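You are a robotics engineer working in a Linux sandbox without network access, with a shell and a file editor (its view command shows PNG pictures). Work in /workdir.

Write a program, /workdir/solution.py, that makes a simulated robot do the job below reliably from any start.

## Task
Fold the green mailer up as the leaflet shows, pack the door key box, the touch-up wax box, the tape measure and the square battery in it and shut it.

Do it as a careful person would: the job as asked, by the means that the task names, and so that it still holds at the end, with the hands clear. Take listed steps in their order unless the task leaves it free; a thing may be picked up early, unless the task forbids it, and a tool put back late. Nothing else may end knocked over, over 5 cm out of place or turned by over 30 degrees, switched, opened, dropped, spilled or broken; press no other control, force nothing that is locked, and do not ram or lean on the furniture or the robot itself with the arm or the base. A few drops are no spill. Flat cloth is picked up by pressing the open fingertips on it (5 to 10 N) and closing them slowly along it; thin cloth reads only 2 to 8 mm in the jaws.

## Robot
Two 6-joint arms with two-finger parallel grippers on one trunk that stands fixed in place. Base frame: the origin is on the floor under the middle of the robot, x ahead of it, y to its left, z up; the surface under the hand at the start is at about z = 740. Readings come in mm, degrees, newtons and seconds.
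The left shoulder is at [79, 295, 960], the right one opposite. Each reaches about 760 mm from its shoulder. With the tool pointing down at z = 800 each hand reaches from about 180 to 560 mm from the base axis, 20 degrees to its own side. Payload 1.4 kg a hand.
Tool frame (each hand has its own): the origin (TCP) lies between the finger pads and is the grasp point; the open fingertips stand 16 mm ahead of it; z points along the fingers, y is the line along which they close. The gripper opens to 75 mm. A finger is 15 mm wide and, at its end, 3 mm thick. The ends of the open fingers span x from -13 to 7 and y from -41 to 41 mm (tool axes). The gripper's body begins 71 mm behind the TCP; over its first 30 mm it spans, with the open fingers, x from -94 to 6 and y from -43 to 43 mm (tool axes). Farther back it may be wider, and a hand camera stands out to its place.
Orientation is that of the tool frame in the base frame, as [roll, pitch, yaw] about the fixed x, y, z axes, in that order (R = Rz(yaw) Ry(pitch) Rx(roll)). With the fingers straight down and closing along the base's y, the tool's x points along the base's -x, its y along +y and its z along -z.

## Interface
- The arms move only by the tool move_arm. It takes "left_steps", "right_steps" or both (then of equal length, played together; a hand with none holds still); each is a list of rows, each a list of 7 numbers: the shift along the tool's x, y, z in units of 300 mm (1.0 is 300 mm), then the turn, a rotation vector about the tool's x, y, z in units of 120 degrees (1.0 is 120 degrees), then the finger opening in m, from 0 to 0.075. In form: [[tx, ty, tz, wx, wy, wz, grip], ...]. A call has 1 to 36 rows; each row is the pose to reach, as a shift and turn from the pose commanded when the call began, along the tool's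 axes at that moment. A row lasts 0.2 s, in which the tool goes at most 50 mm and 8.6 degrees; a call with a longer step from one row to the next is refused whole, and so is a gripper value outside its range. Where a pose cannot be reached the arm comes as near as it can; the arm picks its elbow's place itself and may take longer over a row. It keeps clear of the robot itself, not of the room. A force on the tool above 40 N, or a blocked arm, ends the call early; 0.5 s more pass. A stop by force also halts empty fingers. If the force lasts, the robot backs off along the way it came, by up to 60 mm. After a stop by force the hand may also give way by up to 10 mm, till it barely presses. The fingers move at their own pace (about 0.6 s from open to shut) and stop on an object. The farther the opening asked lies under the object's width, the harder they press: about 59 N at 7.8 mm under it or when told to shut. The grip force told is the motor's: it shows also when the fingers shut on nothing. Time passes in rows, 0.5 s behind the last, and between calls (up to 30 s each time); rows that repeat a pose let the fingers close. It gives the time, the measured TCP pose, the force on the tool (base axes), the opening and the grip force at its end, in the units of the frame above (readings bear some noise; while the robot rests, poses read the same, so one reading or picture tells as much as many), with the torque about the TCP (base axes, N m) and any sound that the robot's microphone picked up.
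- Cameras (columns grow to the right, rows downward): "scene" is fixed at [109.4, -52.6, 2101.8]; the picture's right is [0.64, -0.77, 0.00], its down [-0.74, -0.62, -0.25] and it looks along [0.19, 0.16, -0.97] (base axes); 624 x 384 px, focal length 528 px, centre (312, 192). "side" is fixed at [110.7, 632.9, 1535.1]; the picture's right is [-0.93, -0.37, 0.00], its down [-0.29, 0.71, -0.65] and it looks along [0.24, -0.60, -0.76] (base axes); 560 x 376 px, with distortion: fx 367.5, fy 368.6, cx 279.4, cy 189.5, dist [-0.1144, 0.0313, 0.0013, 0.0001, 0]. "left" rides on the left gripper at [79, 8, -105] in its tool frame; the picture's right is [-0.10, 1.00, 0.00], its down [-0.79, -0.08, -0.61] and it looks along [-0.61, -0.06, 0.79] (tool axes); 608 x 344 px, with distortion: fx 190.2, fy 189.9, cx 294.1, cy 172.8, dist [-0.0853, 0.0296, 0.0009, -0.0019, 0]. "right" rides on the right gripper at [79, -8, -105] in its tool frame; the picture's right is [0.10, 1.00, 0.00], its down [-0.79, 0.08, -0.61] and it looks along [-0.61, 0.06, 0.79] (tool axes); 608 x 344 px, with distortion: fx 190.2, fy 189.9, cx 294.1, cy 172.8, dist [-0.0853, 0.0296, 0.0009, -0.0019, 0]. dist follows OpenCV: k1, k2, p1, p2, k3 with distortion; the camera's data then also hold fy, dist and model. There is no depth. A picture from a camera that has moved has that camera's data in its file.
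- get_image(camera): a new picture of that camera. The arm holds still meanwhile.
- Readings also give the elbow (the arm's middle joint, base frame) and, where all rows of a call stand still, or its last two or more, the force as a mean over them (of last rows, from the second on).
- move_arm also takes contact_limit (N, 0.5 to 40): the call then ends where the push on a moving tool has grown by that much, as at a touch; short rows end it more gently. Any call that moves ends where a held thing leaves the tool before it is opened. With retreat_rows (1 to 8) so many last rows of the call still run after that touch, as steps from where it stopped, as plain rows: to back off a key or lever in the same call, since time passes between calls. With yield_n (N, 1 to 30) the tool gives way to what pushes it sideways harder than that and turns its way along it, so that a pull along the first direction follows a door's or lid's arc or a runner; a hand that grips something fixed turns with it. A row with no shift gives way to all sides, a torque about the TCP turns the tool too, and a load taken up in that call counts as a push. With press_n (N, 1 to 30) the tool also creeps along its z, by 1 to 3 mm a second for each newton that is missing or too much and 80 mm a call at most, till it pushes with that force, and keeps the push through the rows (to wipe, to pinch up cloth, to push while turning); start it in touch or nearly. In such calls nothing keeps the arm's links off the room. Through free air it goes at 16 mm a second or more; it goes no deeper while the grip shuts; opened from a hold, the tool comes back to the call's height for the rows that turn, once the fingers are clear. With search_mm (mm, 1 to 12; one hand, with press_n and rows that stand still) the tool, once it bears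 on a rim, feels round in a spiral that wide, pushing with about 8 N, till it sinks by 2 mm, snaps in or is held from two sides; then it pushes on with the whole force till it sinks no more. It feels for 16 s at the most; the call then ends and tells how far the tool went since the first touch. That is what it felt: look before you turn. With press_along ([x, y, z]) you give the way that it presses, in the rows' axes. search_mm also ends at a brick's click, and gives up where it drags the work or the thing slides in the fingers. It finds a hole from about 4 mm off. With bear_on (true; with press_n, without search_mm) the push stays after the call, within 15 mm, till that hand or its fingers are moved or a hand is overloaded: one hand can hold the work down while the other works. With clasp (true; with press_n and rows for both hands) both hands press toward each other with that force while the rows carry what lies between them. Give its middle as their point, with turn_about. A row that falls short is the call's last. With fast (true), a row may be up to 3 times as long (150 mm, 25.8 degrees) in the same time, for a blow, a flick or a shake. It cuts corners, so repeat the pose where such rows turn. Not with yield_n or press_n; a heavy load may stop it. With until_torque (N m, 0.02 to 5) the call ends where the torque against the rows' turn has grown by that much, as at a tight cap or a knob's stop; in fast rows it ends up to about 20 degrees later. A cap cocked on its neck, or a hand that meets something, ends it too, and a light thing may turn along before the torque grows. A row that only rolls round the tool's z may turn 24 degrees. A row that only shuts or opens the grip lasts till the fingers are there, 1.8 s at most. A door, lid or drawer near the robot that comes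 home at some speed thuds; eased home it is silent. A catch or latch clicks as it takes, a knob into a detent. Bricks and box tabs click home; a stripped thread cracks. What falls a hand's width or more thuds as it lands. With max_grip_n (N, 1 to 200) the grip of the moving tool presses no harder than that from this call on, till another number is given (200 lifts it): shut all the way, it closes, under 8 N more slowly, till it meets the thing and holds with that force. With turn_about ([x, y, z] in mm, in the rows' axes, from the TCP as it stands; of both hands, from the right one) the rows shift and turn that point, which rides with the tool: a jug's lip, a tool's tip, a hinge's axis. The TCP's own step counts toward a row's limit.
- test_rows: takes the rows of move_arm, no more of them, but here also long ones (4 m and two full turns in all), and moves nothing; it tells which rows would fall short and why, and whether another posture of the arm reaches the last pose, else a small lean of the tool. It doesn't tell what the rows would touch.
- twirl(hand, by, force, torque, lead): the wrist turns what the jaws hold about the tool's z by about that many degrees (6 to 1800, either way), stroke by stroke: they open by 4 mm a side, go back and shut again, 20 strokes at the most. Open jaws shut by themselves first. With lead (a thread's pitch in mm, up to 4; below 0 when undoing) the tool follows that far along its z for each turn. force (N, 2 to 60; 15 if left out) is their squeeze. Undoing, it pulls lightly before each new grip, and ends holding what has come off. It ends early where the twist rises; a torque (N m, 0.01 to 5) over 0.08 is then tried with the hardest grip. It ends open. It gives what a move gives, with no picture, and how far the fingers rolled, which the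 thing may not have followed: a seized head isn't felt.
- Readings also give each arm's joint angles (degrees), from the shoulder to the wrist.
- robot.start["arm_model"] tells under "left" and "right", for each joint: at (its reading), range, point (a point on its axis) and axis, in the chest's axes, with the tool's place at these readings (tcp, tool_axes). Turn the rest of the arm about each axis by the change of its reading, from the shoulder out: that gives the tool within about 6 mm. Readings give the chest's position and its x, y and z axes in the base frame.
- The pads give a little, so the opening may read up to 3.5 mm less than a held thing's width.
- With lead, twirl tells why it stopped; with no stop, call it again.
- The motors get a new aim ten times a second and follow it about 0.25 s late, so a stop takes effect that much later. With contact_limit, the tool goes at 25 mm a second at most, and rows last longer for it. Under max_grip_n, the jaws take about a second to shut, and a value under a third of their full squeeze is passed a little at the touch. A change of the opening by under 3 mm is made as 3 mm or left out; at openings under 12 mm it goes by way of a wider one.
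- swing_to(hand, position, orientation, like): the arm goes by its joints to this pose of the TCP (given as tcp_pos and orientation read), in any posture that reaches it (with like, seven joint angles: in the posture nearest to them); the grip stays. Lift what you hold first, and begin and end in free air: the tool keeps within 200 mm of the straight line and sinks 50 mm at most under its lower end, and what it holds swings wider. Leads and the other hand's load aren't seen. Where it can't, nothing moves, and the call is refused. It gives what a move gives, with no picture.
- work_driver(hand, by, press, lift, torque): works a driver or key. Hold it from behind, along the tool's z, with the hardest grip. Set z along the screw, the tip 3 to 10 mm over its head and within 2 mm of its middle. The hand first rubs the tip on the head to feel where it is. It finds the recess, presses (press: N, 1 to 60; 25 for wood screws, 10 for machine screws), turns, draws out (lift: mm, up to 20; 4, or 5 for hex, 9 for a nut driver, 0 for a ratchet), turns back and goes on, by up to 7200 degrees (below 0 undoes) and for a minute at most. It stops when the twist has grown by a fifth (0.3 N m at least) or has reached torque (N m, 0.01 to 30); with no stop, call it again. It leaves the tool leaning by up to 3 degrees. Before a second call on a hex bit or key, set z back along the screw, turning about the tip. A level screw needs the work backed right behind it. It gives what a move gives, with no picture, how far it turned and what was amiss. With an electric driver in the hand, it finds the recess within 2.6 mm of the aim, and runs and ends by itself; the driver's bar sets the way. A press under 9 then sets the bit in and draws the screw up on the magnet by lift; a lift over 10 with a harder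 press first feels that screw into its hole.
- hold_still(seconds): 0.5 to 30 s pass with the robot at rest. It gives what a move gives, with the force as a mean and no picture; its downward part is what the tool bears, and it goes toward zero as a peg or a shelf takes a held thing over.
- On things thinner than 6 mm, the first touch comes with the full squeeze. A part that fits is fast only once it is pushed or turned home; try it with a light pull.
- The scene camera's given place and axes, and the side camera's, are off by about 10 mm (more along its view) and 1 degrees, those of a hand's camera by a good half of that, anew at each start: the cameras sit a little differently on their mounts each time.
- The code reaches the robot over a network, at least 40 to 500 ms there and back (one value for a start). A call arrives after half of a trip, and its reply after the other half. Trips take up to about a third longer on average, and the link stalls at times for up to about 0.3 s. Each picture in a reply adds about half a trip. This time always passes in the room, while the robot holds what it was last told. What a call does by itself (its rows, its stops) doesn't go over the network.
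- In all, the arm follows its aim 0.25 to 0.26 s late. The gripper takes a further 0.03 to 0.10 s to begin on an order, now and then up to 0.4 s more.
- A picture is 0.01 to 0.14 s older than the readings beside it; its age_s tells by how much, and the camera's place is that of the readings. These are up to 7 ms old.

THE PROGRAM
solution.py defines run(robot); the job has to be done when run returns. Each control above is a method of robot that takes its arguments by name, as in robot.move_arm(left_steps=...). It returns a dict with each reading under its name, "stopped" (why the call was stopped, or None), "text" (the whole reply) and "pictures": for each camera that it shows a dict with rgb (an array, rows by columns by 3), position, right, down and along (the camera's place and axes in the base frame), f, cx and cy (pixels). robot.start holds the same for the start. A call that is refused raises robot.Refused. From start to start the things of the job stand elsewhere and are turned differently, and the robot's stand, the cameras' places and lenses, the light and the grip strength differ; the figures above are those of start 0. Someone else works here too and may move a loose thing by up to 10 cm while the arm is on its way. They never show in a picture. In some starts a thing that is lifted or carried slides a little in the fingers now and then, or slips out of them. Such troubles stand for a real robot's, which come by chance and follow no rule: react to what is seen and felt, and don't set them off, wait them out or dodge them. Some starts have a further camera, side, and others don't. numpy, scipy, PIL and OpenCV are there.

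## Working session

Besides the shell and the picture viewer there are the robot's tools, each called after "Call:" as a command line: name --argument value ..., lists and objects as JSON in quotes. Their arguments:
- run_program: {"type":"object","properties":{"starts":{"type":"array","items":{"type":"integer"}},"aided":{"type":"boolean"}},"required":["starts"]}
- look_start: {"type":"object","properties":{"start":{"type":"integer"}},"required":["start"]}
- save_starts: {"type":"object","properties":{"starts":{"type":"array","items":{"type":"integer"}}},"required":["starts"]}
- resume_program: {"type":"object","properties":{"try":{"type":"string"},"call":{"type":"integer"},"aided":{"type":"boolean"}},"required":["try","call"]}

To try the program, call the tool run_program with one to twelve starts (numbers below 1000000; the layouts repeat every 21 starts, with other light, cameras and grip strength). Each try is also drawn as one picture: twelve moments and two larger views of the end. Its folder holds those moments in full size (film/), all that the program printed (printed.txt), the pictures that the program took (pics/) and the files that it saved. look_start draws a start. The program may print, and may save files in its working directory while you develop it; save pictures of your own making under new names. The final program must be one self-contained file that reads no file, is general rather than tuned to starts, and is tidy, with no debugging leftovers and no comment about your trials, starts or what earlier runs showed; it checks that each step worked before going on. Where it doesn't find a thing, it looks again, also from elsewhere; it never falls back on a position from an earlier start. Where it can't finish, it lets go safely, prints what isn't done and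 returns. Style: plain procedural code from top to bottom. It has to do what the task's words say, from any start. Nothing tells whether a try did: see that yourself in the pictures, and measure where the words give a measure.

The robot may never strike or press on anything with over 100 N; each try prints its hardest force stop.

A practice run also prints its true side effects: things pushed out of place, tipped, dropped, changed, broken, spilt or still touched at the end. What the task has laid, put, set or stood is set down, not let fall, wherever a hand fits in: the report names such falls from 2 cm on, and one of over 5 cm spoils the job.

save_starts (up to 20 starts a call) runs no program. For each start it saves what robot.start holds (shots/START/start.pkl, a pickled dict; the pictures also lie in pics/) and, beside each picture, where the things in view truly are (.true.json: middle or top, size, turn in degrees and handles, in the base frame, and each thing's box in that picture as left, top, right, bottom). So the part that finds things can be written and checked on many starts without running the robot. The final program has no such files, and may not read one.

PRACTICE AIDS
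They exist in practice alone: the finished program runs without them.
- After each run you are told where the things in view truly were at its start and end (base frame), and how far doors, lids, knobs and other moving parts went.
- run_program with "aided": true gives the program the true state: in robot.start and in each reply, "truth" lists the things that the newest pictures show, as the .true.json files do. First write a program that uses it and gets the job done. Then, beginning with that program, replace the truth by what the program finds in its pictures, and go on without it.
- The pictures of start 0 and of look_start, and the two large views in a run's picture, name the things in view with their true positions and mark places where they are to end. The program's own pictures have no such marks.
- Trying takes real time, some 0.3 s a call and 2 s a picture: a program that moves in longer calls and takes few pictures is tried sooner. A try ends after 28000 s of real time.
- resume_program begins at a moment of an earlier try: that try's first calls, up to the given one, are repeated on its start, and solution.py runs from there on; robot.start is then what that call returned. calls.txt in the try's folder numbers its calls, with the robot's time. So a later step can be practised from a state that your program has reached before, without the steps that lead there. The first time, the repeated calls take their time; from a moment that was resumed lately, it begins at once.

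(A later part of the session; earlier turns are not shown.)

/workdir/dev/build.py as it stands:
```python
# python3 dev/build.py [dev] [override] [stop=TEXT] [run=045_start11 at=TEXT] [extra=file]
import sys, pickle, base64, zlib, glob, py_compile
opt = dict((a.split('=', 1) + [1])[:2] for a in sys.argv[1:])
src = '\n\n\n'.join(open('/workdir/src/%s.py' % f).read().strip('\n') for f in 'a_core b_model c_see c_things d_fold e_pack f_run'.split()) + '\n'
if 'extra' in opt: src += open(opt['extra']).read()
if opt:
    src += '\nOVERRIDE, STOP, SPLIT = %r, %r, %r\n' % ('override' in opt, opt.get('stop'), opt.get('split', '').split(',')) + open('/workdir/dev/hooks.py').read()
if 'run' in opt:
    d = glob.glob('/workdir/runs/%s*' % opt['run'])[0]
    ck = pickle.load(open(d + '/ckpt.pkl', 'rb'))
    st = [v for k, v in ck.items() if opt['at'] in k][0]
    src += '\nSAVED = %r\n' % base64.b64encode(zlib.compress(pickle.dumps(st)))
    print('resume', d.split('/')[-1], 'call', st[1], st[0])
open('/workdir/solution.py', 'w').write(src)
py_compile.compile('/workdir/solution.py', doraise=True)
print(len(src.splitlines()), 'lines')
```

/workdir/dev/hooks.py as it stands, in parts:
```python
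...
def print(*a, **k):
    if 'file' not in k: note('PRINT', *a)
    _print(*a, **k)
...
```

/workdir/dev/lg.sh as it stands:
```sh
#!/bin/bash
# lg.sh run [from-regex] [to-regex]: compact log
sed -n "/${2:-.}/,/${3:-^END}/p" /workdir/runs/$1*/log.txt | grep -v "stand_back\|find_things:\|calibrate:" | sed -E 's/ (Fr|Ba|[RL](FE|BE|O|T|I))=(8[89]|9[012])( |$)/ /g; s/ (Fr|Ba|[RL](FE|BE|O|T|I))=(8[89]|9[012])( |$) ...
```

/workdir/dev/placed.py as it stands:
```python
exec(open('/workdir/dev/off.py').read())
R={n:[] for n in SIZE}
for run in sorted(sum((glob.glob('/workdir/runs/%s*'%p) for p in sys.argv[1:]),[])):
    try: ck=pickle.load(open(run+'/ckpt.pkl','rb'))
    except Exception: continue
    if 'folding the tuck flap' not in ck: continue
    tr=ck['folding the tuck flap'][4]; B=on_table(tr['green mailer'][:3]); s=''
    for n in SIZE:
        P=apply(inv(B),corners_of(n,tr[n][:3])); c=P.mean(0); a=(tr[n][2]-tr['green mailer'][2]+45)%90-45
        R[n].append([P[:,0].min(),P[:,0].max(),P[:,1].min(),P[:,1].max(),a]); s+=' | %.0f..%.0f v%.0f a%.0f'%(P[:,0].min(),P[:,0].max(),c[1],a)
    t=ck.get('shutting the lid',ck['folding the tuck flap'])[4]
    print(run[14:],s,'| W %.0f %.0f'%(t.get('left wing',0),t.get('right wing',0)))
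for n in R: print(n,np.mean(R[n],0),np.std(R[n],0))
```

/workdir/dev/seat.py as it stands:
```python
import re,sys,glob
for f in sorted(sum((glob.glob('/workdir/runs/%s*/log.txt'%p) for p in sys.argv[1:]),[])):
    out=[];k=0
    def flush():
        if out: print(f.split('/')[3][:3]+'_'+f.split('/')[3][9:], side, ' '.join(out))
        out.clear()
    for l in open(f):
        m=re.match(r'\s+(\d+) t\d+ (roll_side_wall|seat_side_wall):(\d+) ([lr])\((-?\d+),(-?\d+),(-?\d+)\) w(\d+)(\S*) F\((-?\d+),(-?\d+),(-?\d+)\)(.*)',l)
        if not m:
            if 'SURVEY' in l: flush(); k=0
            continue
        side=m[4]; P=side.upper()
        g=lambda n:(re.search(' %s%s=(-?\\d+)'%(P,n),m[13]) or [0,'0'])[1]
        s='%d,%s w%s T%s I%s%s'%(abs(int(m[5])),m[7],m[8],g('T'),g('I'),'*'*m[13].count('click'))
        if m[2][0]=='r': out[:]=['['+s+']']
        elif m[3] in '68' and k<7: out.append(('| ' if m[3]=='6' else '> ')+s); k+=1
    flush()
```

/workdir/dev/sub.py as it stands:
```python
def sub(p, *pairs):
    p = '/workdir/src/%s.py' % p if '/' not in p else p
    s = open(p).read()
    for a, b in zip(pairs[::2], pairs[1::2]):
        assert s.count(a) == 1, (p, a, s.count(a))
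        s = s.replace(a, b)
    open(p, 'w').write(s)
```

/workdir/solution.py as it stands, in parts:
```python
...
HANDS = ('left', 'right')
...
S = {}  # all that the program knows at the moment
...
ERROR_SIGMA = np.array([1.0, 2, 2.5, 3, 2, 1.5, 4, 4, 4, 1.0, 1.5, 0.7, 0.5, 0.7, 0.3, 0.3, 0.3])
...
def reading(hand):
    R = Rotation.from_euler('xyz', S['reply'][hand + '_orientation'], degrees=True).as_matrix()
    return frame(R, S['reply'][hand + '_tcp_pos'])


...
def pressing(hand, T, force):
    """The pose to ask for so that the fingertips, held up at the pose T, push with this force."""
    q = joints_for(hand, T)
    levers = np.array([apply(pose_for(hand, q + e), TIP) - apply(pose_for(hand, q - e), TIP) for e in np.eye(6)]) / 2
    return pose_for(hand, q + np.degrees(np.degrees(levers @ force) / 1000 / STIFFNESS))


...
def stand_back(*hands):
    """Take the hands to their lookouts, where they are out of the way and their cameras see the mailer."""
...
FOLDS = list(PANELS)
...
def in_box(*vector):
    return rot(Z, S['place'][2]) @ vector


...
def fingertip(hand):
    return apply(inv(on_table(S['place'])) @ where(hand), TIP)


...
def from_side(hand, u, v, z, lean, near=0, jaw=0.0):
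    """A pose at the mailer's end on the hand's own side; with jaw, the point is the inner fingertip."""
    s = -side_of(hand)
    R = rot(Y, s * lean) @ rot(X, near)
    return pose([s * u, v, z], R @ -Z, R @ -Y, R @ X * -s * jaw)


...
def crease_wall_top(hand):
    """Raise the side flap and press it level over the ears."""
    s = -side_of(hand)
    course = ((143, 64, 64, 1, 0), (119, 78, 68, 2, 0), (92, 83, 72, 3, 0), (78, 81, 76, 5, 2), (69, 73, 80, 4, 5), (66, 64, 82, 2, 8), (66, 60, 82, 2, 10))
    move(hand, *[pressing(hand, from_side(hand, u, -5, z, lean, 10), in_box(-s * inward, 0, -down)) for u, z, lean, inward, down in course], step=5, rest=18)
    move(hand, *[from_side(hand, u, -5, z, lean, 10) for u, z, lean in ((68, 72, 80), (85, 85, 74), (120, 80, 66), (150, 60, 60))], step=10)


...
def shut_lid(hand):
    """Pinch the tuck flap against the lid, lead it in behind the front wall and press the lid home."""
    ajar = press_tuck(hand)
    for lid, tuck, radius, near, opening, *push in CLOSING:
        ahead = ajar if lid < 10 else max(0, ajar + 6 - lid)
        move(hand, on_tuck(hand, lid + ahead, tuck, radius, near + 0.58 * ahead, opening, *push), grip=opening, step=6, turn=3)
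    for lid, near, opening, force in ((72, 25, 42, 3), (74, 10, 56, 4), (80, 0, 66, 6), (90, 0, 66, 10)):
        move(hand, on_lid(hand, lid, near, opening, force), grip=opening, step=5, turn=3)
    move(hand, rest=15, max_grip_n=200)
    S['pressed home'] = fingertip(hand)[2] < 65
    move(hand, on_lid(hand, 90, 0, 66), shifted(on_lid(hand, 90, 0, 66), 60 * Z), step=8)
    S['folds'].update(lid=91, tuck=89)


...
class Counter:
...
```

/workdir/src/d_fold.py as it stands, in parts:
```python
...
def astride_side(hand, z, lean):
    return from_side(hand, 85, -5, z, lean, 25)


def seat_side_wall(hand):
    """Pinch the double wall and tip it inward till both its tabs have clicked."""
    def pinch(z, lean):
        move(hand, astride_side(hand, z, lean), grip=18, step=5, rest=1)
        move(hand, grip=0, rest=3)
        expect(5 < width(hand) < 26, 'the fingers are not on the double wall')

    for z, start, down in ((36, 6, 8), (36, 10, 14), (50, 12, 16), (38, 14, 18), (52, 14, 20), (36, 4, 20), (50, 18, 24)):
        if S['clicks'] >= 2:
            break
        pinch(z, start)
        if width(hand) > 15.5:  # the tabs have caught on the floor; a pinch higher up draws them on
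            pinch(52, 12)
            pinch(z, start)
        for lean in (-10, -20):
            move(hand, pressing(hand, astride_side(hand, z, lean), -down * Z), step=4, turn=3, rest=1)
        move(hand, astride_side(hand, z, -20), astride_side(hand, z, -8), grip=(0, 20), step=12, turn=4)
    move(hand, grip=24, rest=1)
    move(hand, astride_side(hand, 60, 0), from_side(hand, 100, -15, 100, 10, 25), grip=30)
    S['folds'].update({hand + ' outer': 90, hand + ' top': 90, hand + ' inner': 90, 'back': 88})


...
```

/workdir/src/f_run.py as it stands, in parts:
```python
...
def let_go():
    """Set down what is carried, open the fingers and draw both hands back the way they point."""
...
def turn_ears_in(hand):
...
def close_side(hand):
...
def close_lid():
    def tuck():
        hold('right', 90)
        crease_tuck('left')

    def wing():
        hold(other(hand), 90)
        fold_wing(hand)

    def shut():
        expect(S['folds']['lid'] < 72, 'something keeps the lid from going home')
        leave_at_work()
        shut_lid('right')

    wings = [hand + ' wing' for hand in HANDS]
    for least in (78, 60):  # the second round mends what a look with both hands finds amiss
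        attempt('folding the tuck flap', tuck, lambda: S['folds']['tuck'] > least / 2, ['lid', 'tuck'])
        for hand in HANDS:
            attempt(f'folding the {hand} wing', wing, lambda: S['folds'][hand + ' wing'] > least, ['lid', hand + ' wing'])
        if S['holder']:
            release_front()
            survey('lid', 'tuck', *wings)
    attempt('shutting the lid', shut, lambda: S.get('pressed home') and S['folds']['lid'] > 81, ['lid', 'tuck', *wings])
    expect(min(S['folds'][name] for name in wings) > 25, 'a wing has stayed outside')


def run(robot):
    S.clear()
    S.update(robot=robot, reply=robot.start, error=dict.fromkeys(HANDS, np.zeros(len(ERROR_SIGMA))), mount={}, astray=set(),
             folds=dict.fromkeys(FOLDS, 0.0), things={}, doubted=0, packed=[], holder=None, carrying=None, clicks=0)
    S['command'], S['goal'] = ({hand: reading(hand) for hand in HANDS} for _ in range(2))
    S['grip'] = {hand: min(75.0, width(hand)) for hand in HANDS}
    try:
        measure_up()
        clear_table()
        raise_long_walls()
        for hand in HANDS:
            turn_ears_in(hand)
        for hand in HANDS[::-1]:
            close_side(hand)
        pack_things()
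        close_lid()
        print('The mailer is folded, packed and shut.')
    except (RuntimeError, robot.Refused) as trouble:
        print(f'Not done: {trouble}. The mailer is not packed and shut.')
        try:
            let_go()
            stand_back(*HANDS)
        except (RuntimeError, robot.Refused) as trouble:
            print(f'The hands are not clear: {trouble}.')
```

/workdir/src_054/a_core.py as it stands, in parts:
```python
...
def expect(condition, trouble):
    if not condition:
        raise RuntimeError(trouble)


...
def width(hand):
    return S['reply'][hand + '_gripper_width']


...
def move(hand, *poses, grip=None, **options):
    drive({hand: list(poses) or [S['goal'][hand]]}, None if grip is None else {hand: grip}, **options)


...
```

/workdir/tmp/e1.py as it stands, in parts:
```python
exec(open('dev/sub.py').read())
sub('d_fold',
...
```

```bash
cd /workdir; cp -r src src_056; python3 dev/placed.py 056; sed -i 's/(roll_side_wall|seat_side_wall)/(roll_side_wall|seat_side_wall|pinch)/' dev/seat.py; sed -i "s/elif m\[3\] in '68' and k<7: out.append(('| ' if m\[3\]=='6' else '> ')+s); k+=1/elif (m[2],m[3]) in (('pinch','2'),('seat_side_wall','15')) and k<9: out.append(('| ' if m[3]=='2' else '> ')+s); k+=1/" dev/seat.py; python3 dev/seat.py 056 | cut -c1-260; for s in 32 46 54; do echo == $s; grep -n -B7 -A3 "PRINT Trouble" runs/056_start$s/log.txt | cut -c1-200 | head -24; done
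```

```text
056_start22  | -63..-23 v1 a0 | -18..12 v6 a-2 | 23..69 v19 a2 | 24..72 v-23 a0 | W 94 89
056_start32  | -64..-23 v4 a-1 | -25..13 v3 a-8 | 22..67 v20 a-2 | 18..67 v-20 a-1 | W 89 91
056_start41  | -67..-25 v3 a-1 | -27..8 v8 a-6 | 22..66 v23 a0 | 18..67 v-19 a-1 | W 92 89
056_start45  | -63..-19 v7 a-3 | -17..13 v5 a-2 | 25..71 v18 a2 | 22..70 v-18 a1 | W 91 93
056_start46  | -71..-29 v-1 a-2 | -19..9 v5 a0 | 22..66 v21 a0 | 20..68 v-24 a0 | W 89 87
056_start48  | -68..-26 v6 a-1 | -25..5 v5 a-2 | 23..67 v22 a-1 | 19..67 v-22 a1 | W 89 90
056_start49  | -62..-20 v4 a-2 | -19..11 v5 a-1 | 24..68 v18 a0 | 20..69 v-18 a1 | W 88 90
056_start51  | -68..-24 v8 a-4 | -24..6 v6 a-1 | 20..64 v20 a1 | 18..66 v-19 a1 | W 88 90
056_start52  | -71..-27 v6 a-3 | -22..10 v5 a-3 | 22..67 v19 a1 | 18..67 v-22 a1 | W 88 87
056_start54  | -66..-22 v-1 a-3 | -17..11 v5 a0 | 24..69 v21 a2 | 24..72 v-15 a0 | W 89 93
door key box [-66.2 -24.  -29.6  36.8  -2. ] [3.  2.9 2.9 3.2 1.2]
touch-up wax box [-21.2   9.8 -30.2  40.9  -2.5] [3.5 2.7 1.2 1.2 2.5]
tape measure [22.6 67.5 -2.2 42.6  0.5] [1.5 1.8 1.6 1.5 1.3]
square battery [ 20.1  68.4 -33.3  -6.7   0.3] [2.2 2.1 2.6 2.7 0.8]
056_22 r [75,28 w20 T98 I63] | 81,32 w13 T75 I97 > 82,30 w10 T80 I101** > 83,30 w15 T95 I86
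056_22 l [74,28 w20 T98 I62] | 79,33 w14 T78 I91 > 80,32 w10 T80 I100** > 81,31 w15 T95 I86
056_32 r [75,29 w19 T98 I63] | 79,31 w17 T88 I76 | 82,47 w13 T90 I74 | 81,42 w14 T93 I69 > 78,44 w15 T88 I75 > 78,45 w18 T87 I75 | 81,38 w15 T86 I79 > 77,36 w16 T81 I85 > 77,35 w21 T81 I85 | 83,48 w11 T70 I108
056_32 l [72,31 w20 T99 I60] | 77,33 w18 T95 I66 | 81,51 w12 T97 I64 | 80,45 w14 T95 I66 > 78,47 w15 T90 I72 > 78,49 w17 T89 I72 | 80,40 w14 T88 I77 > 78,41 w16 T82 I82 > 78,41 w20 T82 I82 | 82,49 w12 T82 I85
056_41 r [71,30 w18 T97 I64] | 78,31 w12 T72 I101 > 79,29 w10 T77 I104 > 79,29 w15 T92 I88**
056_41 l [72,29 w18 T87 I76] | 79,34 w11 T72 I102 > 79,32 w11 T80 I100** > 80,32 w16 T90 I91
056_45 r [75,28 w19 T96 I66] | 81,34 w12 T74 I99 > 81,32 w10 T81 I100** > 82,32 w15 T95 I86
056_45 l [75,28 w19 T95 I66] | 81,33 w14 T77 I93 > 82,32 w10 T82 I99** > 83,32 w16 T95 I86
056_46 r [72,30 w19 T98 I63] | 79,34 w12 T74 I98 > 79,32 w10 T76 I104 > 80,32 w15 T94 I86**
056_46 l [72,30 w19 T96 I66] | 77,35 w13 T78 I92 > 75,35 w13 T71 I102 > 78,36 w10 T72 I108
056_46 l [83,24 w11 T70 I108] | 85,33 w11 T72 I103 > 85,31 w11 T80 I101** > 86,33 w16 T95 I86
056_48 r [72,29 w19 T96 I64] | 78,33 w12 T74 I99 > 79,32 w11 T83 I98** > 80,31 w16 T95 I86
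056_48 l [70,29 w19 T97 I64] | 78,34 w12 T75 I97 > 78,32 w10 T82 I98** > 79,32 w15 T95 I86
056_49 r [73,28 w20 T96 I65] | 79,33 w12 T74 I99 > 79,31 w10 T76 I104 > 80,30 w16 T94 I86**
056_49 l [72,29 w20 T99 I61] | 76,31 w18 T94 I68 | 80,48 w13 T96 I65 | 79,43 w14 T95 I67 > 76,43 w15 T89 I73 > 76,45 w18 T89 I73 | 79,36 w15 T86 I79 > 76,35 w16 T81 I84 > 77,35 w20 T81 I85
056_51 r [74,27 w20 T94 I67] | 82,33 w12 T73 I101 > 81,31 w11 T82 I98** > 82,31 w16 T95 I86
056_51 l [73,29 w19 T96 I65] | 77,32 w18 T93 I70 | 81,49 w12 T91 I72 | 79,43 w14 T94 I68 > 77,44 w15 T88 I74 > 76,43 w19 T88 I74 | 79,37 w15 T86 I80 > 77,36 w16 T80 I85 > 81,36 w15 T82 I98**
056_52 r [74,29 w19 T95 I66] | 79,34 w12 T74 I98 > 79,32 w10 T81 I99** > 79,31 w15 T92 I88
056_52 l [71,28 w20 T97 I63] | 79,33 w12 T74 I99 > 79,32 w10 T77 I103 > 80,31 w16 T89 I92**
056_54 r [73,28 w19 T93 I68] | 81,34 w11 T71 I105 > 79,30 w10 T78 I103 > 79,31 w15 T90 I91**
056_54 l [73,32 w18 T96 I66] | 78,31 w18 T92 I71 | 82,53 w10 T83 I85 | 80,45 w13 T90 I73 > 78,44 w15 T85 I79 > 78,43 w19 T85 I79 | 81,39 w14 T84 I82 > 78,39 w15 T79 I88 > 82,39 w14 T81 I99**
== 32
62-  74 t163 stand_back:4 l(1,-178,225) w75 F(-7,0,2) box(386,59,179) Fr=7
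63-SURVEY 77 (387,57,179) err [ 0.9 -1.9  0.3] Fr=5/7 cpu 1.5
64-  78 t169 lift_front_edge:2 l(-21,-81,61) w75 F(4,-1,0) box(386,59,179) Fr=7
65-  79 t170 lift_front_edge:3 l(-24,-81,20) w75 F(-1,-1,2) box(386,59,179) Fr=7
66-  81 t174 lift_front_edge:5 l(-28,-79,3) w75 F(5,-2,23) box(386,59,179) Fr=7
67-  82 t176 lift_front_edge:6 l(-28,-80,3) w67/9 F(4,-3,22) box(386,61,179) Fr=6
68-  83 t180 lift_front_edge:9 l(-29,-80,18) w56 F(-1,0,2) box(387,57,179) Fr=26 STOP stopped in row 14 (left hand): the force on the tool passed its limit at 40 N (the reading
69:PRINT Trouble with lifting the front wall's edge: stopped in row 14 (left hand): the force on the tool passed its limit at 40 N (the readings are from after the stop); the commanded pose is now the
70-  84 t182 let_go:12 l(-28,-85,22) w71 F(-2,2,1) box(386,57,179) Fr=12
71-  85 t186 let_go:13 l(-80,-13,122) w71 F(6,-6,0) box(386,56,179) Fr=12
72-  86 t189 stand_back:4 l(-1,-168,220) w75 F(-7,-1,2) r(-6,282,223) w75 F(-6,2,0) box(386,56,179) Fr=12
--
302-  340 t880 pick_up:8 l(-371,6,67) w75 F(-1,5,-2) box(402,8,-89) RFE=90 RBE=90 RO=90 RT=93 LT=94 RI=86
303-   SPOT door key box 2.3 [404.3 385.    0. ] true [402.3 384.4  -0.9]
304-  342 t882 pick_up:19 l(-374,7,34) w64 F(0,1,3) box(402,8,-89) RFE=90 RBE=90 RO=90 LO=90 RT=93 LT=94 RI=86
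305-  343 t885 pick_up:20 l(-376,9,10) w64 F(0,1,2) box(402,8,-89) RFE=90 RBE=90 LBE=90 RO=90 LO=90 RT=93 RI=86
306-  344 t886 pick_up:21 l(-375,9,9) w39/25 F(2,1,3) box(402,8,-89) RFE=90 RBE=90 LBE=90 RO=90 LO=90 RT=93 RI=86
307-  345 t888 pick_up:24 l(-375,9,34) w39/24 F(2,0,-4) box(402,8,-89) RFE=90 RBE=90 RO=90 LO=90 RT=93 RI=86
308-  346 t892 carry:4 l(-276,-4,37) w5 F(0,0,-1) box(402,8,-89) LFE=90 LBE=90 RO=90 LO=90 RT=93 LT=94 LI=86 STOP stopped in row 6 (left hand): the held thing left the tool; the commanded pose is now 
309:PRINT Trouble with packing the door key box: stopped in row 6 (left hand): the held thing left the tool; the commanded pose is now the measured one.
310-  347 t894 let_go:12 l(-277,-4,37) w21 F(0,0,-1) box(402,8,-89) LFE=90 LBE=90 RO=90 LO=90 RT=93 LT=94 LI=86
311-  348 t897 let_go:13 l(-263,-42,155) w21 F(-2,0,-4) box(402,8,-89) LFE=90 LBE=90 RO=90 LO=90 RT=93 LT=94 LI=86
312-  349 t900 stand_back:4 l(-219,-11,224) w75 F(3,-8,-3) r(232,-19,226) w75 F(0,2,1) box(402,8,-89) LFE=90 LBE=90 RO=90 LO=90 RT=93 LT=94 LI=86
== 46
288-  352 t730 roll_side_wall:6 l(-69,-4,31) w28 F(-3,-5,3) box(400,-6,-90) Fr=90 RFE=90 LFE=92 LBE=89 RO=90 LO=89 RT=94 LT=98 RI=86 LI=50
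289-  353 t731 roll_side_wall:6 l(-72,-4,30) w20/8 F(-4,-5,4) box(400,-6,-90) Fr=90 RFE=90 LFE=89 LBE=89 RO=90 LO=89 RT=94 LT=97 RI=86 LI=64
290-  354 t733 roll_side_wall:6 l(-72,-4,30) w19 F(-7,-5,5) box(400,-6,-90) Fr=90 RFE=90 LFE=89 LBE=89 RO=90 LO=89 RT=94 LT=96 RI=86 LI=66
291-  355 t735 pinch:1 l(-75,-3,35) w18 F(6,4,-3) box(400,-6,-90) Fr=90 RFE=90 LFE=89 LBE=89 RO=90 LO=89 RT=94 LT=76 RI=86 LI=87
292-  356 t736 pinch:2 l(-77,-3,35) w13 F(4,3,0) box(400,-6,-90) Fr=90 RFE=90 LFE=89 LBE=89 RO=90 LO=89 RT=93 LT=78 RI=86 LI=92
293-  357 t739 seat_side_wall:15 l(-75,-6,35) w13 F(-11,-7,9) box(400,-6,-90) Fr=90 RFE=90 LFE=93 LBE=93 RO=90 LO=91 RT=93 LT=71 RI=86 LI=102
294-  358 t739 seat_side_wall:15 l(-78,-5,36) w10 F(-1,0,1) box(400,-5,-90) Fr=88 RFE=90 LFE=90 LBE=90 RO=90 LO=90 RT=93 LT=72 RI=86 LI=108 STOP stopped in row 1 (right hand): the force on the tool pa
295:PRINT Trouble with closing the left side wall: stopped in row 1 (right hand): the force on the tool passed its limit at 40 N (the readings are from after the stop); the commanded pose is now the m
296-  359 t741 let_go:12 l(-77,-4,36) w26 F(1,0,1) box(400,-5,-90) Fr=88 RFE=90 LFE=89 LBE=89 RO=90 LO=88 RT=93 LT=73 RI=86 LI=89
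297-  360 t744 let_go:13 l(-70,-37,154) w26 F(0,1,-3) box(398,-4,-89) Fr=89 Ba=88 RFE=90 RBE=90 RO=90 RT=93 RI=86 LI=57
298-  361 t746 let_go:12 r(45,-57,40) w19 F(0,0,0) box(398,-4,-89) Fr=89 Ba=88 RFE=90 RBE=90 RO=90 RT=93 RI=86 LI=57
== 54
344-THING door key box [405.7  40.7  -3. ] true [404.2  41.4  -3.4] [751.   0.] in box [-39.8  -0.5]
345-ATTEMPT packing the touch-up wax box call 399 t926
346-  400 t934 pick_up:8 l(-346,-57,68) w75 F(0,4,0) box(406,2,-89) LFE=90 RBE=90 RO=90 LO=90 RT=92 LT=95 RI=87
347-   SPOT touch-up wax box 3.7 [347. 350.   0.] true [348.4 346.8  -0.4]
348-  402 t936 pick_up:19 l(-346,-62,33) w52 F(0,0,3) box(406,2,-89) LFE=90 RBE=90 RO=90 LO=90 RT=92 LT=95 RI=87 LI=85
349-  403 t938 pick_up:20 l(-350,-59,9) w52 F(1,1,3) box(406,2,-89) LFE=90 RBE=90 RO=90 LO=90 RT=92 LT=95 RI=87 LI=85
350-  404 t940 pick_up:21 l(-348,-57,9) w16 F(2,-3,1) box(406,2,-89) LFE=90 RBE=90 RO=90 LO=90 RT=92 LT=95 RI=87 LI=85
351:PRINT Trouble with packing the touch-up wax box: the fingers missed the touch-up wax box.
352-  405 t942 let_go:12 l(-348,-56,10) w32 F(0,-1,0) box(406,2,-89) LFE=90 RBE=90 RO=90 LO=90 RT=92 LT=95 RI=87 LI=85
353-  406 t946 let_go:13 l(-349,-96,132) w32 F(2,1,-4) box(406,2,-89) LFE=90 RBE=90 RO=90 RT=92 LT=95 RI=87
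354-  407 t950 stand_back:4 l(-224,-17,227) w75 F(0,-8,-2) box(406,2,-89) LFE=90 RO=90 LO=90 RT=92 LT=95 RI=87 LI=85
```

```bash
cd /workdir; cat > dev/tries.py <<'EOF'
import sys,glob,re
for f in sorted(sum((glob.glob('/workdir/runs/%s*/log.txt'%p) for p in sys.argv[1:]),[])):
    out=[];cur=None;n=0
    KEY={'laying':'drag_blank:14','lifting':'lift_front_edge:2','creasing':'crease_long_walls:7','raising':'overfold_long_walls:3'}
    txt=open(f).read()
    c=lambda p:len(re.findall(p,txt))
    print(f.split('/')[3][:3]+'_'+f.split('/')[3][9:],'drag',c(r'drag_blank:2[01] ')//2,'lift',c('lift_front_edge:2 '),'crease',c('crease_long_walls:7 '),'over',c('overfold_long_walls:3 '),'turn',c('turn_mailer:3 '),'ear',c('fold_ear:6 '),'roll',c('roll_side_wall:2 '),'pick',c('pick_up:20 '),'tuck',c('crease_tuck:2 '),'wing',c('fold_wing:6 '),'shut',c('press_tuck:6 '),'front',c('take_front:4 '),'failed',c('FAILED'),'short',c('SHORT'),'stop',c('STOP '),'find',c('find_things:'), re.findall(r'shut_lid:8 r\(([^)]*)',txt))
EOF
python3 dev/tries.py 056; grep -h "SHORT" runs/056_*/log.txt | sed -E 's/box\(.*SHORT/SHORT/' | cut -c1-200 | head -20
```

```text
056_22 drag 1 lift 2 crease 1 over 1 turn 1 ear 4 roll 2 pick 8 tuck 1 wing 2 shut 1 front 5 failed 0 short 0 stop 0 find 4 ['10,-52,60']
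056_32 drag 0 lift 2 crease 1 over 1 turn 1 ear 4 roll 2 pick 6 tuck 1 wing 2 shut 1 front 5 failed 0 short 0 stop 2 find 0 ['8,-51,60']
056_41 drag 0 lift 2 crease 1 over 1 turn 1 ear 4 roll 2 pick 8 tuck 1 wing 2 shut 1 front 5 failed 0 short 0 stop 2 find 12 ['13,-52,59']
056_45 drag 1 lift 1 crease 1 over 1 turn 1 ear 4 roll 2 pick 9 tuck 1 wing 2 shut 1 front 5 failed 0 short 0 stop 2 find 4 ['11,-52,60']
056_46 drag 1 lift 2 crease 1 over 1 turn 1 ear 4 roll 3 pick 8 tuck 1 wing 2 shut 1 front 6 failed 0 short 0 stop 1 find 18 ['10,-51,60']
056_48 drag 1 lift 2 crease 1 over 1 turn 1 ear 4 roll 2 pick 8 tuck 1 wing 2 shut 1 front 5 failed 0 short 0 stop 0 find 10 ['11,-50,61']
056_49 drag 1 lift 2 crease 1 over 1 turn 1 ear 4 roll 2 pick 8 tuck 1 wing 2 shut 1 front 5 failed 0 short 0 stop 0 find 10 ['10,-49,61']
056_51 drag 0 lift 3 crease 1 over 1 turn 1 ear 4 roll 2 pick 6 tuck 1 wing 2 shut 1 front 5 failed 0 short 0 stop 0 find 4 ['10,-52,60']
056_52 drag 1 lift 2 crease 1 over 1 turn 1 ear 4 roll 2 pick 8 tuck 1 wing 2 shut 1 front 5 failed 0 short 0 stop 0 find 18 ['11,-50,58']
056_54 drag 0 lift 3 crease 1 over 1 turn 1 ear 4 roll 2 pick 10 tuck 1 wing 2 shut 1 front 5 failed 0 short 0 stop 0 find 8 ['9,-53,61']
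```

```bash
cd /workdir; sed -n '350,385p' runs/056_start54/log.txt | sed -E 's/box\(.*//' | cut -c1-160; grep -n "^404\|^ *404" -A3 runs/056_start54/calls.txt | cut -c1-400 | head; python3 - <<'EOF'
exec(open('dev/sub.py').read())
sub('d_fold', """    def pinch(z, lean):
        move(hand, astride_side(hand, z, lean), grip=18, step=5, rest=1)
        move(hand, grip=0, rest=3)
        expect(5 < width(hand) < 26, 'the fingers are not on the double wall')

""", "",
"""        pinch(z, start)
        if width(hand) > 15.5:  # the tabs have caught on the floor; a pinch higher up draws them on
            pinch(52, 12)
            pinch(z, start)
""", """        move(hand, astride_side(hand, z, start), grip=18, step=5, rest=1)
        move(hand, grip=0, rest=3)
        expect(5 < width(hand) < 26, 'the fingers are not on the double wall')
        if width(hand) > 14.5:  # the tabs have caught on the floor; leaning outward lifts them over it
            move(hand, astride_side(hand, z, 28), turn=3, rest=2)
""")
EOF
python3 dev/build.py dev run=056_start32 at="right side wall" stop=packing
```

```text
  404 t940 pick_up:21 l(-348,-57,9) w16 F(2,-3,1) 
PRINT Trouble with packing the touch-up wax box: the fingers missed the touch-up wax box.
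  405 t942 let_go:12 l(-348,-56,10) w32 F(0,-1,0) 
  406 t946 let_go:13 l(-349,-96,132) w32 F(2,1,-4) 
  407 t950 stand_back:4 l(-224,-17,227) w75 F(0,-8,-2) 
SURVEY 410 (406,1,-90) err [-0.3 -1.8 -0.4] Fr=90 Ba=90 RFE=90 LFE=90/90 RBE=90 LBE=90 RO=90/90 LO=90/90 RT=90/92 LT=90/95 RI=90/87 LI=90/85 cpu 1.2
THING touch-up wax box [292.7 368.3  -1. ] true [289.8 367.2  -0.4] [748.   0.] in box [-368.3 -111.7]
  411 t957 pick_up:8 l(-367,-114,66) w75 F(0,5,-2) 
   SPOT touch-up wax box 3.6 [289.3 368.3   1. ] true [289.8 367.2  -0.4]
  413 t959 pick_up:19 l(-367,-118,33) w52 F(0,1,2) 
  414 t961 pick_up:20 l(-368,-115,7) w52 F(1,0,3) 
  415 t963 pick_up:21 l(-368,-114,7) w28/22 F(1,-2,1) 
  416 t964 pick_up:24 l(-367,-115,33) w27/24 F(0,-1,-4) 
  417 t966 carry:4 l(-346,-53,36) w27/24 F(0,-5,2) 
  418 t968 put_down:2 l(-348,-52,30) w27/24 F(1,-3,2) 
  419 t970 put_down:3 l(-348,-54,7) w27/23 F(0,0,2) 
  420 t972 put_down:6 l(-348,-54,7) w41 F(1,-3,2) 
  421 t973 put_down:7 l(-347,-57,30) w41 F(1,0,-3) 
  422 t975 put_down:8 l(-348,-55,84) w41 F(1,0,-3) 
  423 t977 stand_back:4 l(-225,-17,228) w75 F(0,-5,-2) 
SURVEY 426 (406,1,-90) err [-0.2 -1.5 -0.4] Fr=90 Ba=90 RFE=90 LFE=90/90 RBE=90 LBE=90 RO=90/90 LO=90/90 RT=90/92 LT=90/95 RI=90/87 LI=90/85 cpu 1.2
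THING touch-up wax box [350.7 347.7  -2. ] true [350.4 346.8  -0.4] [748.   0.] in box [-347.1  -53.8]
  427 t985 pick_up:8 l(-346,-57,69) w75 F(0,5,-1) 
   SPOT touch-up wax box 3.5 [350.3 349.   -1. ] true [350.4 346.8  -0.4]
  429 t987 pick_up:19 l(-347,-59,33) w52 F(-1,1,3) 
  430 t989 pick_up:20 l(-348,-56,8) w52 F(0,1,4) 
  431 t991 pick_up:21 l(-348,-54,9) w28 F(2,-4,1) 
  432 t992 pick_up:24 l(-348,-53,38) w27/23 F(0,-1,-3) 
  433 t994 carry:4 l(-277,-7,41) w27/23 F(-1,-5,1) 
SURVEY 435 (406,1,-90) err [-0.3 -0.9 -0.4] Fr=90 Ba=90 RFE=90 LFE=90/90 RBE=90 LBE=90/90 RO=90/90 LO=90/90 RT=90/92 LT=90/95 RI=90 LI=90/85 cpu 0.7
  436 t1000 pack:14 l(2,0,66) w27/23 F(-3,-5,1) 
  437 t1002 put_down:2 l(2,0,32) w27/23 F(1,0,2) 
  438 t1004 put_down:3 l(-2,4,16) w27/23 F(0,-1,2) 
  439 t1006 put_down:6 l(2,5,15) w34 F(-4,-4,2) 
  440 t1008 put_down:7 l(0,4,34) w34 F(0,1,-4) 
  441 t1009 put_down:8 l(3,6,92) w34 F(0,0,-3) 
404:404 940.5 s move_arm
405-405 942.2 s move_arm
406-406 945.6 s move_arm
407-407 949.5 s move_arm
resume 056_start32 call 199 closing the right side wall
1813 lines
```

Call:
resume_program --try "056_start32" --call 199 --aided true

```text
start 32: the program ran to its end; ended at 774 s after 101 calls; force stops 1, the hardest at 40 N; side effects: none; picture: runs/057_start32/film.png
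truly, at the start (base frame, mm): green mailer middle [469.0, 136.0, 741.0], turned 179.0 degrees; door key box middle [395.0, 387.0, 748.0], turned 0.0 degrees; green mailer inside top [469.0, 132.0, 743.0], turned 179.0 degrees; touch-up wax box middle [521.0, 399.0, 748.0], turned 165.0 degrees; tape measure middle [532.0, -152.0, 748.0], turned 99.0 degrees; square battery middle [340.0, -327.0, 748.0], turned -6.0 degrees; green mailer right front ear middle [362.0, 220.0, 741.0], turned to -0.0 degrees (shut 90.0, open 0.0); green mailer right wall top middle [319.0, 140.0, 741.0], turned to 0.0 degrees (shut 90.0, open 0.0); green mailer right inner wall middle [287.0, 140.0, 741.0], turned to 0.0 degrees (shut 90.0, open 0.0); green mailer right outer wall middle [351.0, 139.0, 741.0], turned to 0.0 degrees (shut 90.0, open 0.0); green mailer front wall middle [471.0, 219.0, 741.0], turned to -0.0 degrees (shut 90.0, open 0.0); green mailer right back ear middle [359.0, 57.0, 741.0], turned to 0.0 degrees (shut 90.0, open 0.0); green mailer left front ear middle [579.0, 216.0, 741.0], turned to -0.0 degrees (shut 90.0, open 0.0); green mailer back wall middle [467.0, 53.0, 741.0], turned to 0.0 degrees (shut 90.0, open 0.0); green mailer left outer wall middle [586.0, 134.0, 741.0], turned to -0.0 degrees (shut 90.0, open 0.0); green mailer right lid wing middle [367.0, -26.0, 742.0], turned to -0.0 degrees (shut 90.0, open 0.0)
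truly, at the end (base frame, mm): green mailer middle [414.0, 0.0, 741.0], turned -90.0 degrees; door key box middle [395.0, 387.0, 748.0], turned 0.0 degrees; green mailer inside top [418.0, 0.0, 743.0], turned -90.0 degrees; touch-up wax box middle [521.0, 399.0, 748.0], turned 165.0 degrees; tape measure middle [518.0, -341.0, 748.0], turned 91.0 degrees; square battery middle [340.0, -327.0, 748.0], turned -6.0 degrees; green mailer right lid wing middle [470.0, -98.0, 853.0], turned to 0.1 degrees (shut 90.0, open 0.0); green mailer left lid wing middle [468.0, 98.0, 853.0], turned to 0.7 degrees (shut 90.0, open 0.0); green mailer right wall top middle [414.0, -85.0, 799.0], turned to 92.6 degrees (shut 90.0, open 0.0); green mailer left wall top middle [413.0, 85.0, 799.0], turned to 93.4 degrees (shut 90.0, open 0.0); green mailer tuck flap middle [470.0, 0.0, 930.0], turned to 0.3 degrees (shut 90.0, open 0.0); green mailer right outer wall middle [414.0, -89.0, 771.0], turned to 89.5 degrees (shut 90.0, open 0.0); green mailer left outer wall middle [413.0, 88.0, 771.0], turned to 89.5 degrees (shut 90.0, open 0.0); green mailer right front ear middle [384.0, -86.0, 769.0], turned to 89.5 degrees (shut 90.0, open 0.0); green mailer left front ear middle [383.0, 85.0, 769.0], turned to 89.5 degrees (shut 90.0, open 0.0); green mailer right inner wall middle [414.0, -82.0, 771.0], turned to 86.7 degrees (shut 90.0, open 0.0)
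truly, parts that move: green mailer right front ear turns from 90 (shut) to 0 (open) degrees: -0 at the start, -5.3 to 167.6 on the way, 89.5 at the end; green mailer right wall top turns from 90 (shut) to 0 (open) degrees: 0 at the start, -0.1 to 98.3 on the way, 92.6 at the end; green mailer right inner wall turns from 90 (shut) to 0 (open) degrees: 0 at the start, -0.1 to 123 on the way, 86.7 at the end; green mailer right outer wall turns from 90 (shut) to 0 (open) degrees: 0 at the start, 0 to 90.5 on the way, 89.5 at the end; green mailer front wall turns from 90 (shut) to 0 (open) degrees: -0 at the start, -0 to 138.5 on the way, 89.1 at the end; green mailer right back ear turns from 90 (shut) to 0 (open) degrees: 0 at the start, -7.1 to 156 on the way, 89.5 at the end; green mailer left front ear turns from 90 (shut) to 0 (open) degrees: -0 at the start, -5.3 to 172 on the way, 89.5 at the end; green mailer back wall turns from 90 (shut) to 0 (open) degrees: 0 at the start, -0.1 to 144.3 on the way, 89.5 at the end
```

```bash
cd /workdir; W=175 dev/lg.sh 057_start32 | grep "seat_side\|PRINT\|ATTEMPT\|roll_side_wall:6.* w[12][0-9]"
```

```text
ATTEMPT closing the right side wall call 201 t522
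224 t596 roll_side_wall:6 r(73,-3,28) w27 F(3,-4,3) box(392,8,-89) Ba=86 LFE=99 RT=98 RI=53
225 t597 roll_side_wall:6 r(75,-3,28) w20/11 F(4,-5,4) box(392,8,-89) LFE=99 RT=98 RI=62
226 t599 roll_side_wall:6 r(75,-3,29) w19 F(6,-4,4) box(392,8,-89) Ba=86 LFE=99 RT=98 RI=63
228 t603 seat_side_wall:5 r(79,-1,32) w16 F(-4,6,-6) box(392,8,-89) LFE=99 RT=86 RI=80
229 t605 seat_side_wall:6 r(78,-3,32) w16 F(-3,6,0) box(392,8,-89) LFE=99 RT=84 RI=82
230 t608 seat_side_wall:9 r(85,-4,35) w20 F(-7,1,4) box(392,2,-90) LFE=99 RT=36 RI=123
231 t612 seat_side_wall:11 r(86,-6,31) w10 F(10,-2,8) box(392,2,-90) LFE=99 RT=73 RI=107
232 t614 seat_side_wall:11 r(87,-4,31) w16 F(14,-4,10) box(393,1,-90) LFE=99 RT=91 heard: click, click
233 t616 seat_side_wall:12 r(90,-7,32) w20 F(-5,3,-2) box(393,2,-89) LFE=99 RT=90 
234 t617 seat_side_wall:13 r(86,-6,32) w24 F(-3,2,-2) box(393,2,-89) LFE=99 RT=90 
235 t619 seat_side_wall:14 r(102,-10,103) w30 F(-3,3,0) box(393,2,-89) LFE=99 RT=90 
ATTEMPT closing the left side wall call 243 t638
277 t722 roll_side_wall:6 l(-66,-5,31) w28 F(-2,-5,4) box(401,-11,-93) LFE=95 RT=93 LT=99 RI=87 LI=49
278 t724 roll_side_wall:6 l(-68,-5,30) w20/13 F(-4,-5,5) box(401,-11,-93) LFE=93 RT=93 LT=99 RI=87 LI=60
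279 t725 roll_side_wall:6 l(-68,-5,31) w20 F(-6,-6,6) box(401,-11,-93) LBE=90 RT=93 LT=99 RI=87 LI=60
280 t727 seat_side_wall:5 l(-71,-4,33) w19/8 F(8,6,-5) box(401,-11,-92) LBE=89 RT=93 LT=98 RI=87 LI=63
281 t729 seat_side_wall:6 l(-72,-4,33) w18 F(7,5,-5) box(401,-11,-92) LBE=89 RT=93 LT=95 RI=87 LI=66
282 t732 seat_side_wall:9 l(-79,-8,37) w20 F(7,-1,6) box(402,-3,-90) LBE=89 RT=93 LT=48 RI=87 LI=111
283 t736 seat_side_wall:11 l(-82,-7,34) w10 F(-10,-5,9) box(403,-3,-91) LBE=90 RT=93 LT=81 RI=87 LI=99 heard: click, click
284 t737 seat_side_wall:11 l(-83,-7,33) w15 F(-12,-5,10) box(403,-3,-91) LBE=90 RT=93 LT=95 RI=87 LI=86
285 t740 seat_side_wall:12 l(-84,-6,33) w20 F(5,5,-3) box(403,-3,-91) LBE=90 RT=93 LT=93 RI=87 LI=86
286 t741 seat_side_wall:13 l(-84,-5,32) w24 F(2,2,-3) box(403,-3,-91) LBE=90 RT=93 LT=93 RI=87 LI=86
287 t743 seat_side_wall:14 l(-98,-11,100) w30 F(5,4,0) box(403,-3,-91) RO=90 RT=93 LT=93 RI=87 LI=86
ATTEMPT packing the door key box call 300 t772
```

```bash
cd /workdir; grep -h "PRINT Trouble" runs/0[45]*/log.txt | sed -E 's/row [0-9]+/row N/; s/\(the readings.*//; s/; the commanded.*//' | sort | uniq -c | sort -rn | head -40; python3 - <<'EOF'
exec(open('dev/sub.py').read())
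sub('d_fold', "move(hand, astride_side(hand, z, 28), turn=3, rest=2)", "move(hand, astride_side(hand, z, 21), turn=3, rest=2)")
s=open('src/f_run.py').read()
i=s.index("def run(robot):")
s=s[:i]+'''def run(robot):
    S.clear()
    S.update(robot=robot, reply=robot.start, error=dict.fromkeys(HANDS, np.zeros(len(ERROR_SIGMA))), mount={}, astray=set(),
             folds=dict.fromkeys(FOLDS, 0.0), things={}, doubted=0, packed=[], holder=None, carrying=None, clicks=0, home=False)
    S['command'], S['goal'] = ({hand: reading(hand) for hand in HANDS} for _ in range(2))
    S['grip'] = {hand: min(75.0, width(hand)) for hand in HANDS}
    to_do = [('measuring the mailer', measure_up),
             ('putting the things aside', clear_table),
             ('raising the front and back walls', raise_long_walls),
             ('turning the left ears in', lambda: turn_ears_in('left')),
             ('turning the right ears in', lambda: turn_ears_in('right')),
             ('closing the right side wall', lambda: close_side('right')),
             ('closing the left side wall', lambda: close_side('left')),
             ('packing the things', pack_things),
             ('shutting the lid', close_lid)]
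    try:
        while to_do:
            to_do[0][1]()
            del to_do[0]
        print('The mailer is folded, packed and shut.')
    except Exception as trouble:
        print(f"Giving up: {trouble}. Not done: {', '.join(what for what, _ in to_do)}.")
        try:
            let_go()
            stand_back(*HANDS)
        except Exception as trouble:
            print(f'The hands are not clear: {trouble}.')
'''
s=s.replace("S.get('pressed home')","S['home']")
open('src/f_run.py','w').write(s)
sub('d_fold', "S['pressed home'] = fingertip(hand)[2] < 65", "S['home'] = fingertip(hand)[2] < 65  # a wing that lands on a thing keeps the lid higher")
EOF
python3 dev/build.py; python3 -m pyflakes solution.py 2>&1 | head; awk '{ if (length($0)>150) print FILENAME": "FNR" "length($0) }' solution.py; grep -n "#" solution.py | grep -v "^[0-9]*:# ---" | cut -c1-190
```

```text
      7 PRINT Trouble with putting the square battery aside: the square battery is out of reach.
      7 PRINT Trouble with packing the touch-up wax box: the touch-up wax box is no longer where it was.
      7 PRINT Trouble with packing the door key box: the door key box is no longer where it was.
      6 PRINT Trouble with raising the front and back walls: the fingers slid off the wall.
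      5 PRINT Trouble with packing the square battery: the square battery is out of reach.
      4 PRINT Trouble with shutting the lid: the mailer is not to be made out.
      4 PRINT Trouble with shutting the lid: the mailer has been moved.
      3 PRINT Trouble with putting the touch-up wax box aside: the touch-up wax box slipped out of the fingers.
      3 PRINT Trouble with putting the square battery aside: stopped in row N (right hand): the held thing left the tool
      3 PRINT Trouble with creasing the front and back walls: the fingers did not get under the front wall.
      2 PRINT Trouble with packing the door key box: stopped in row N (left hand): the held thing left the tool
      2 PRINT Trouble with creasing the front and back walls: stopped in row N (left hand): the force on the tool passed its limit at 40 N 
      1 PRINT Trouble with shutting the lid: the finger missed the tuck flap.
      1 PRINT Trouble with raising the front and back walls: stopped in row N (right hand): the arm was blocked (forearm on something outside)
      1 PRINT Trouble with putting the tape measure aside: the tape measure slipped out of the fingers.
      1 PRINT Trouble with putting the tape measure aside: stopped in row N (right hand): the held thing left the tool
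      1 PRINT Trouble with putting the square battery aside: the square battery slipped out of the fingers.
      1 PRINT Trouble with putting the square battery aside: the fingers missed the square battery.
      1 PRINT Trouble with putting the door key box aside: the door key box is no longer where it was.
      1 PRINT Trouble with packing the touch-up wax box: the fingers missed the touch-up wax box.
      1 PRINT Trouble with packing the tape measure: stopped in row N (right hand): the held thing left the tool
      1 PRINT Trouble with packing the square battery: stopped in row N (right hand): the held thing left the tool
      1 PRINT Trouble with lifting the front wall's edge: stopped in row N (left hand): the force on the tool passed its limit at 40 N 
      1 PRINT Trouble with laying the mailer crosswise: stopped in row N (right hand): the force on the tool passed its limit at 40 N 
      1 PRINT Trouble with folding the tuck flap: the mailer is not to be made out.
      1 PRINT Trouble with closing the right side wall: stopped in row N (right hand): the force on the tool passed its limit at 40 N 
      1 PRINT Trouble with closing the left side wall: stopped in row N (right hand): the force on the tool passed its limit at 40 N 
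      1 PRINT Trouble with closing the left side wall: stopped in row N (right hand): the arm was blocked (forearm on the other arm)
1658 lines
python3.13: No module named pyflakes
solution.py: 1151 156
solution.py: 1152 157
17:WALL = -450.0  # the room's wall may stand this near on the right
18:S = {}  # all that the program knows at the moment
110:STIFFNESS = np.array([80, 80, 80, 10, 10, 10])  # N m per radian
111:MOST_LAG = np.array([1, 2, 2, 1.6, 1.7, 1.6])  # how far friction may keep a free joint from its command
112:TIP = np.array([2, 0, 13.5])  # between the fingertips, in the tool frame
114:# The readings' errors: six joint offsets, the shoulder's place, two sags under gravity, the tool's place and turn.
309:MIDDLE = np.array([0, 55, 0])  # of the flat blank
370:# The outline of a finger as its camera sees it, from the inner face of the jaw.
374:# Balls that fill the upper arm, the forearm, the wrist and the hand: link, centre and radius.
597:    if name == 'base':  # either the base or the back wall lies flat
766:HUE = {'touch-up wax box': (1, 0), 'tape measure': (0.2, 1), 'square battery': (-0.6, -0.8)}  # red over green, green over blue
767:CLEAR = {'door key box': 0.4, 'touch-up wax box': 0.22, 'tape measure': 0.2, 'square battery': 0.12}  # least contrast of the outline
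869:WORK = np.array([395.0, 0.0, -90.0])  # where the mailer is finished, with its lid away from the robot
1075:# The flap's angle, the hand's lean outward and toward the robot, its twist and the fingertips' height.
1117:# The angle of the outer wall and of the roll over it, the hand's lean outward and toward the robot, and its opening.
1178:        if width(hand) > 14.5:  # the tabs have caught on the floor; leaning outward lifts them over it
1198:# The angles of the lid and the tuck flap, the fingertip's distance from the flap's crease, the hand's lean toward the robot,
1199:# its opening, and its push toward and round the lid's crease.
1273:    S['home'] = fingertip(hand)[2] < 65  # a wing that lands on a thing keeps the lid higher
1280:# Each thing's place in the mailer (u, v), the turn of the jaws on it, how far before its middle it is gripped,
1281:# and the hand's lean toward the robot and tilt toward the right.
1362:        if clearness < 0.6:  # glare can hide it from close by: go on only if it has been found here anew
1536:    goal = np.array([379, 45 * side_of(hand), 90 + 90 * side_of(hand)], float)  # just between the robot and the leaflet
1621:    for least in (78, 60):  # the second round mends what a look with both hands finds amiss
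```

```bash
cd /workdir; python3 - <<'EOF'
exec(open('dev/sub.py').read())
sub('d_fold', """    course = ((143, 64, 64, 1, 0), (119, 78, 68, 2, 0), (92, 83, 72, 3, 0), (78, 81, 76, 5, 2), (69, 73, 80, 4, 5), (66, 64, 82, 2, 8), (66, 60, 82, 2, 10))
    move(hand, *[pressing(hand, from_side(hand, u, -5, z, lean, 10), in_box(-s * inward, 0, -down)) for u, z, lean, inward, down in course], step=5, rest=18)
""", """    pushes = [pressing(hand, from_side(hand, u, -5, z, lean, 10), in_box(-s * inward, 0, -down)) for u, z, lean, inward, down in RAISE]
    move(hand, *pushes, step=5, rest=18)
""",
"""# The angle of the outer wall and of the roll""", """# The fingertips' place (u, z), the hand's lean outward, and its push inward and downward.
RAISE = ((143, 64, 64, 1, 0), (119, 78, 68, 2, 0), (92, 83, 72, 3, 0), (78, 81, 76, 5, 2), (69, 73, 80, 4, 5), (66, 64, 82, 2, 8),
         (66, 60, 82, 2, 10))

# The angle of the outer wall and of the roll""")
EOF
python3 dev/build.py; cat > dev/unused.py <<'EOF'
import ast,collections,builtins,symtable
src=open('/workdir/solution.py').read(); t=ast.parse(src)
use=collections.Counter(n.id for n in ast.walk(t) if isinstance(n,ast.Name) and isinstance(n.ctx,ast.Load))
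top=set()
for n in t.body:
    if isinstance(n,ast.FunctionDef): top.add(n.name)
    elif isinstance(n,ast.Assign): top|={x.id for y in n.targets for x in ast.walk(y) if isinstance(x,ast.Name)}
    elif isinstance(n,(ast.Import,ast.ImportFrom)): top|={(a.asname or a.name) for a in n.names}
print('unused',[n for n in top if not use[n]])
def walk(s):
    for y in s.get_symbols():
        if y.is_global() and y.is_referenced() and y.get_name() not in top and not hasattr(builtins,y.get_name()): print('undefined',s.get_name(),y.get_name())
    for c in s.get_children(): walk(c)
walk(symtable.symtable(src,'s','exec'))
for f in ast.walk(t):
    if isinstance(f,ast.FunctionDef):
        st={n.id for n in ast.walk(f) if isinstance(n,ast.Name) and isinstance(n.ctx,ast.Store)}|{a.arg for a in f.args.args}
        ld={n.id for n in ast.walk(f) if isinstance(n,ast.Name) and isinstance(n.ctx,ast.Load)}
        if st-ld-{'_'}: print(f.name,st-ld-{'_'})
EOF
python3 dev/unused.py; cp solution.py clean_058.py; cp -r src src_058; md5sum solution.py
```

```text
1662 lines
unused []
undefined top z
undefined top x
undefined top y
0ef4e285389cdba2bb46c54b4d44f5f4  solution.py
```

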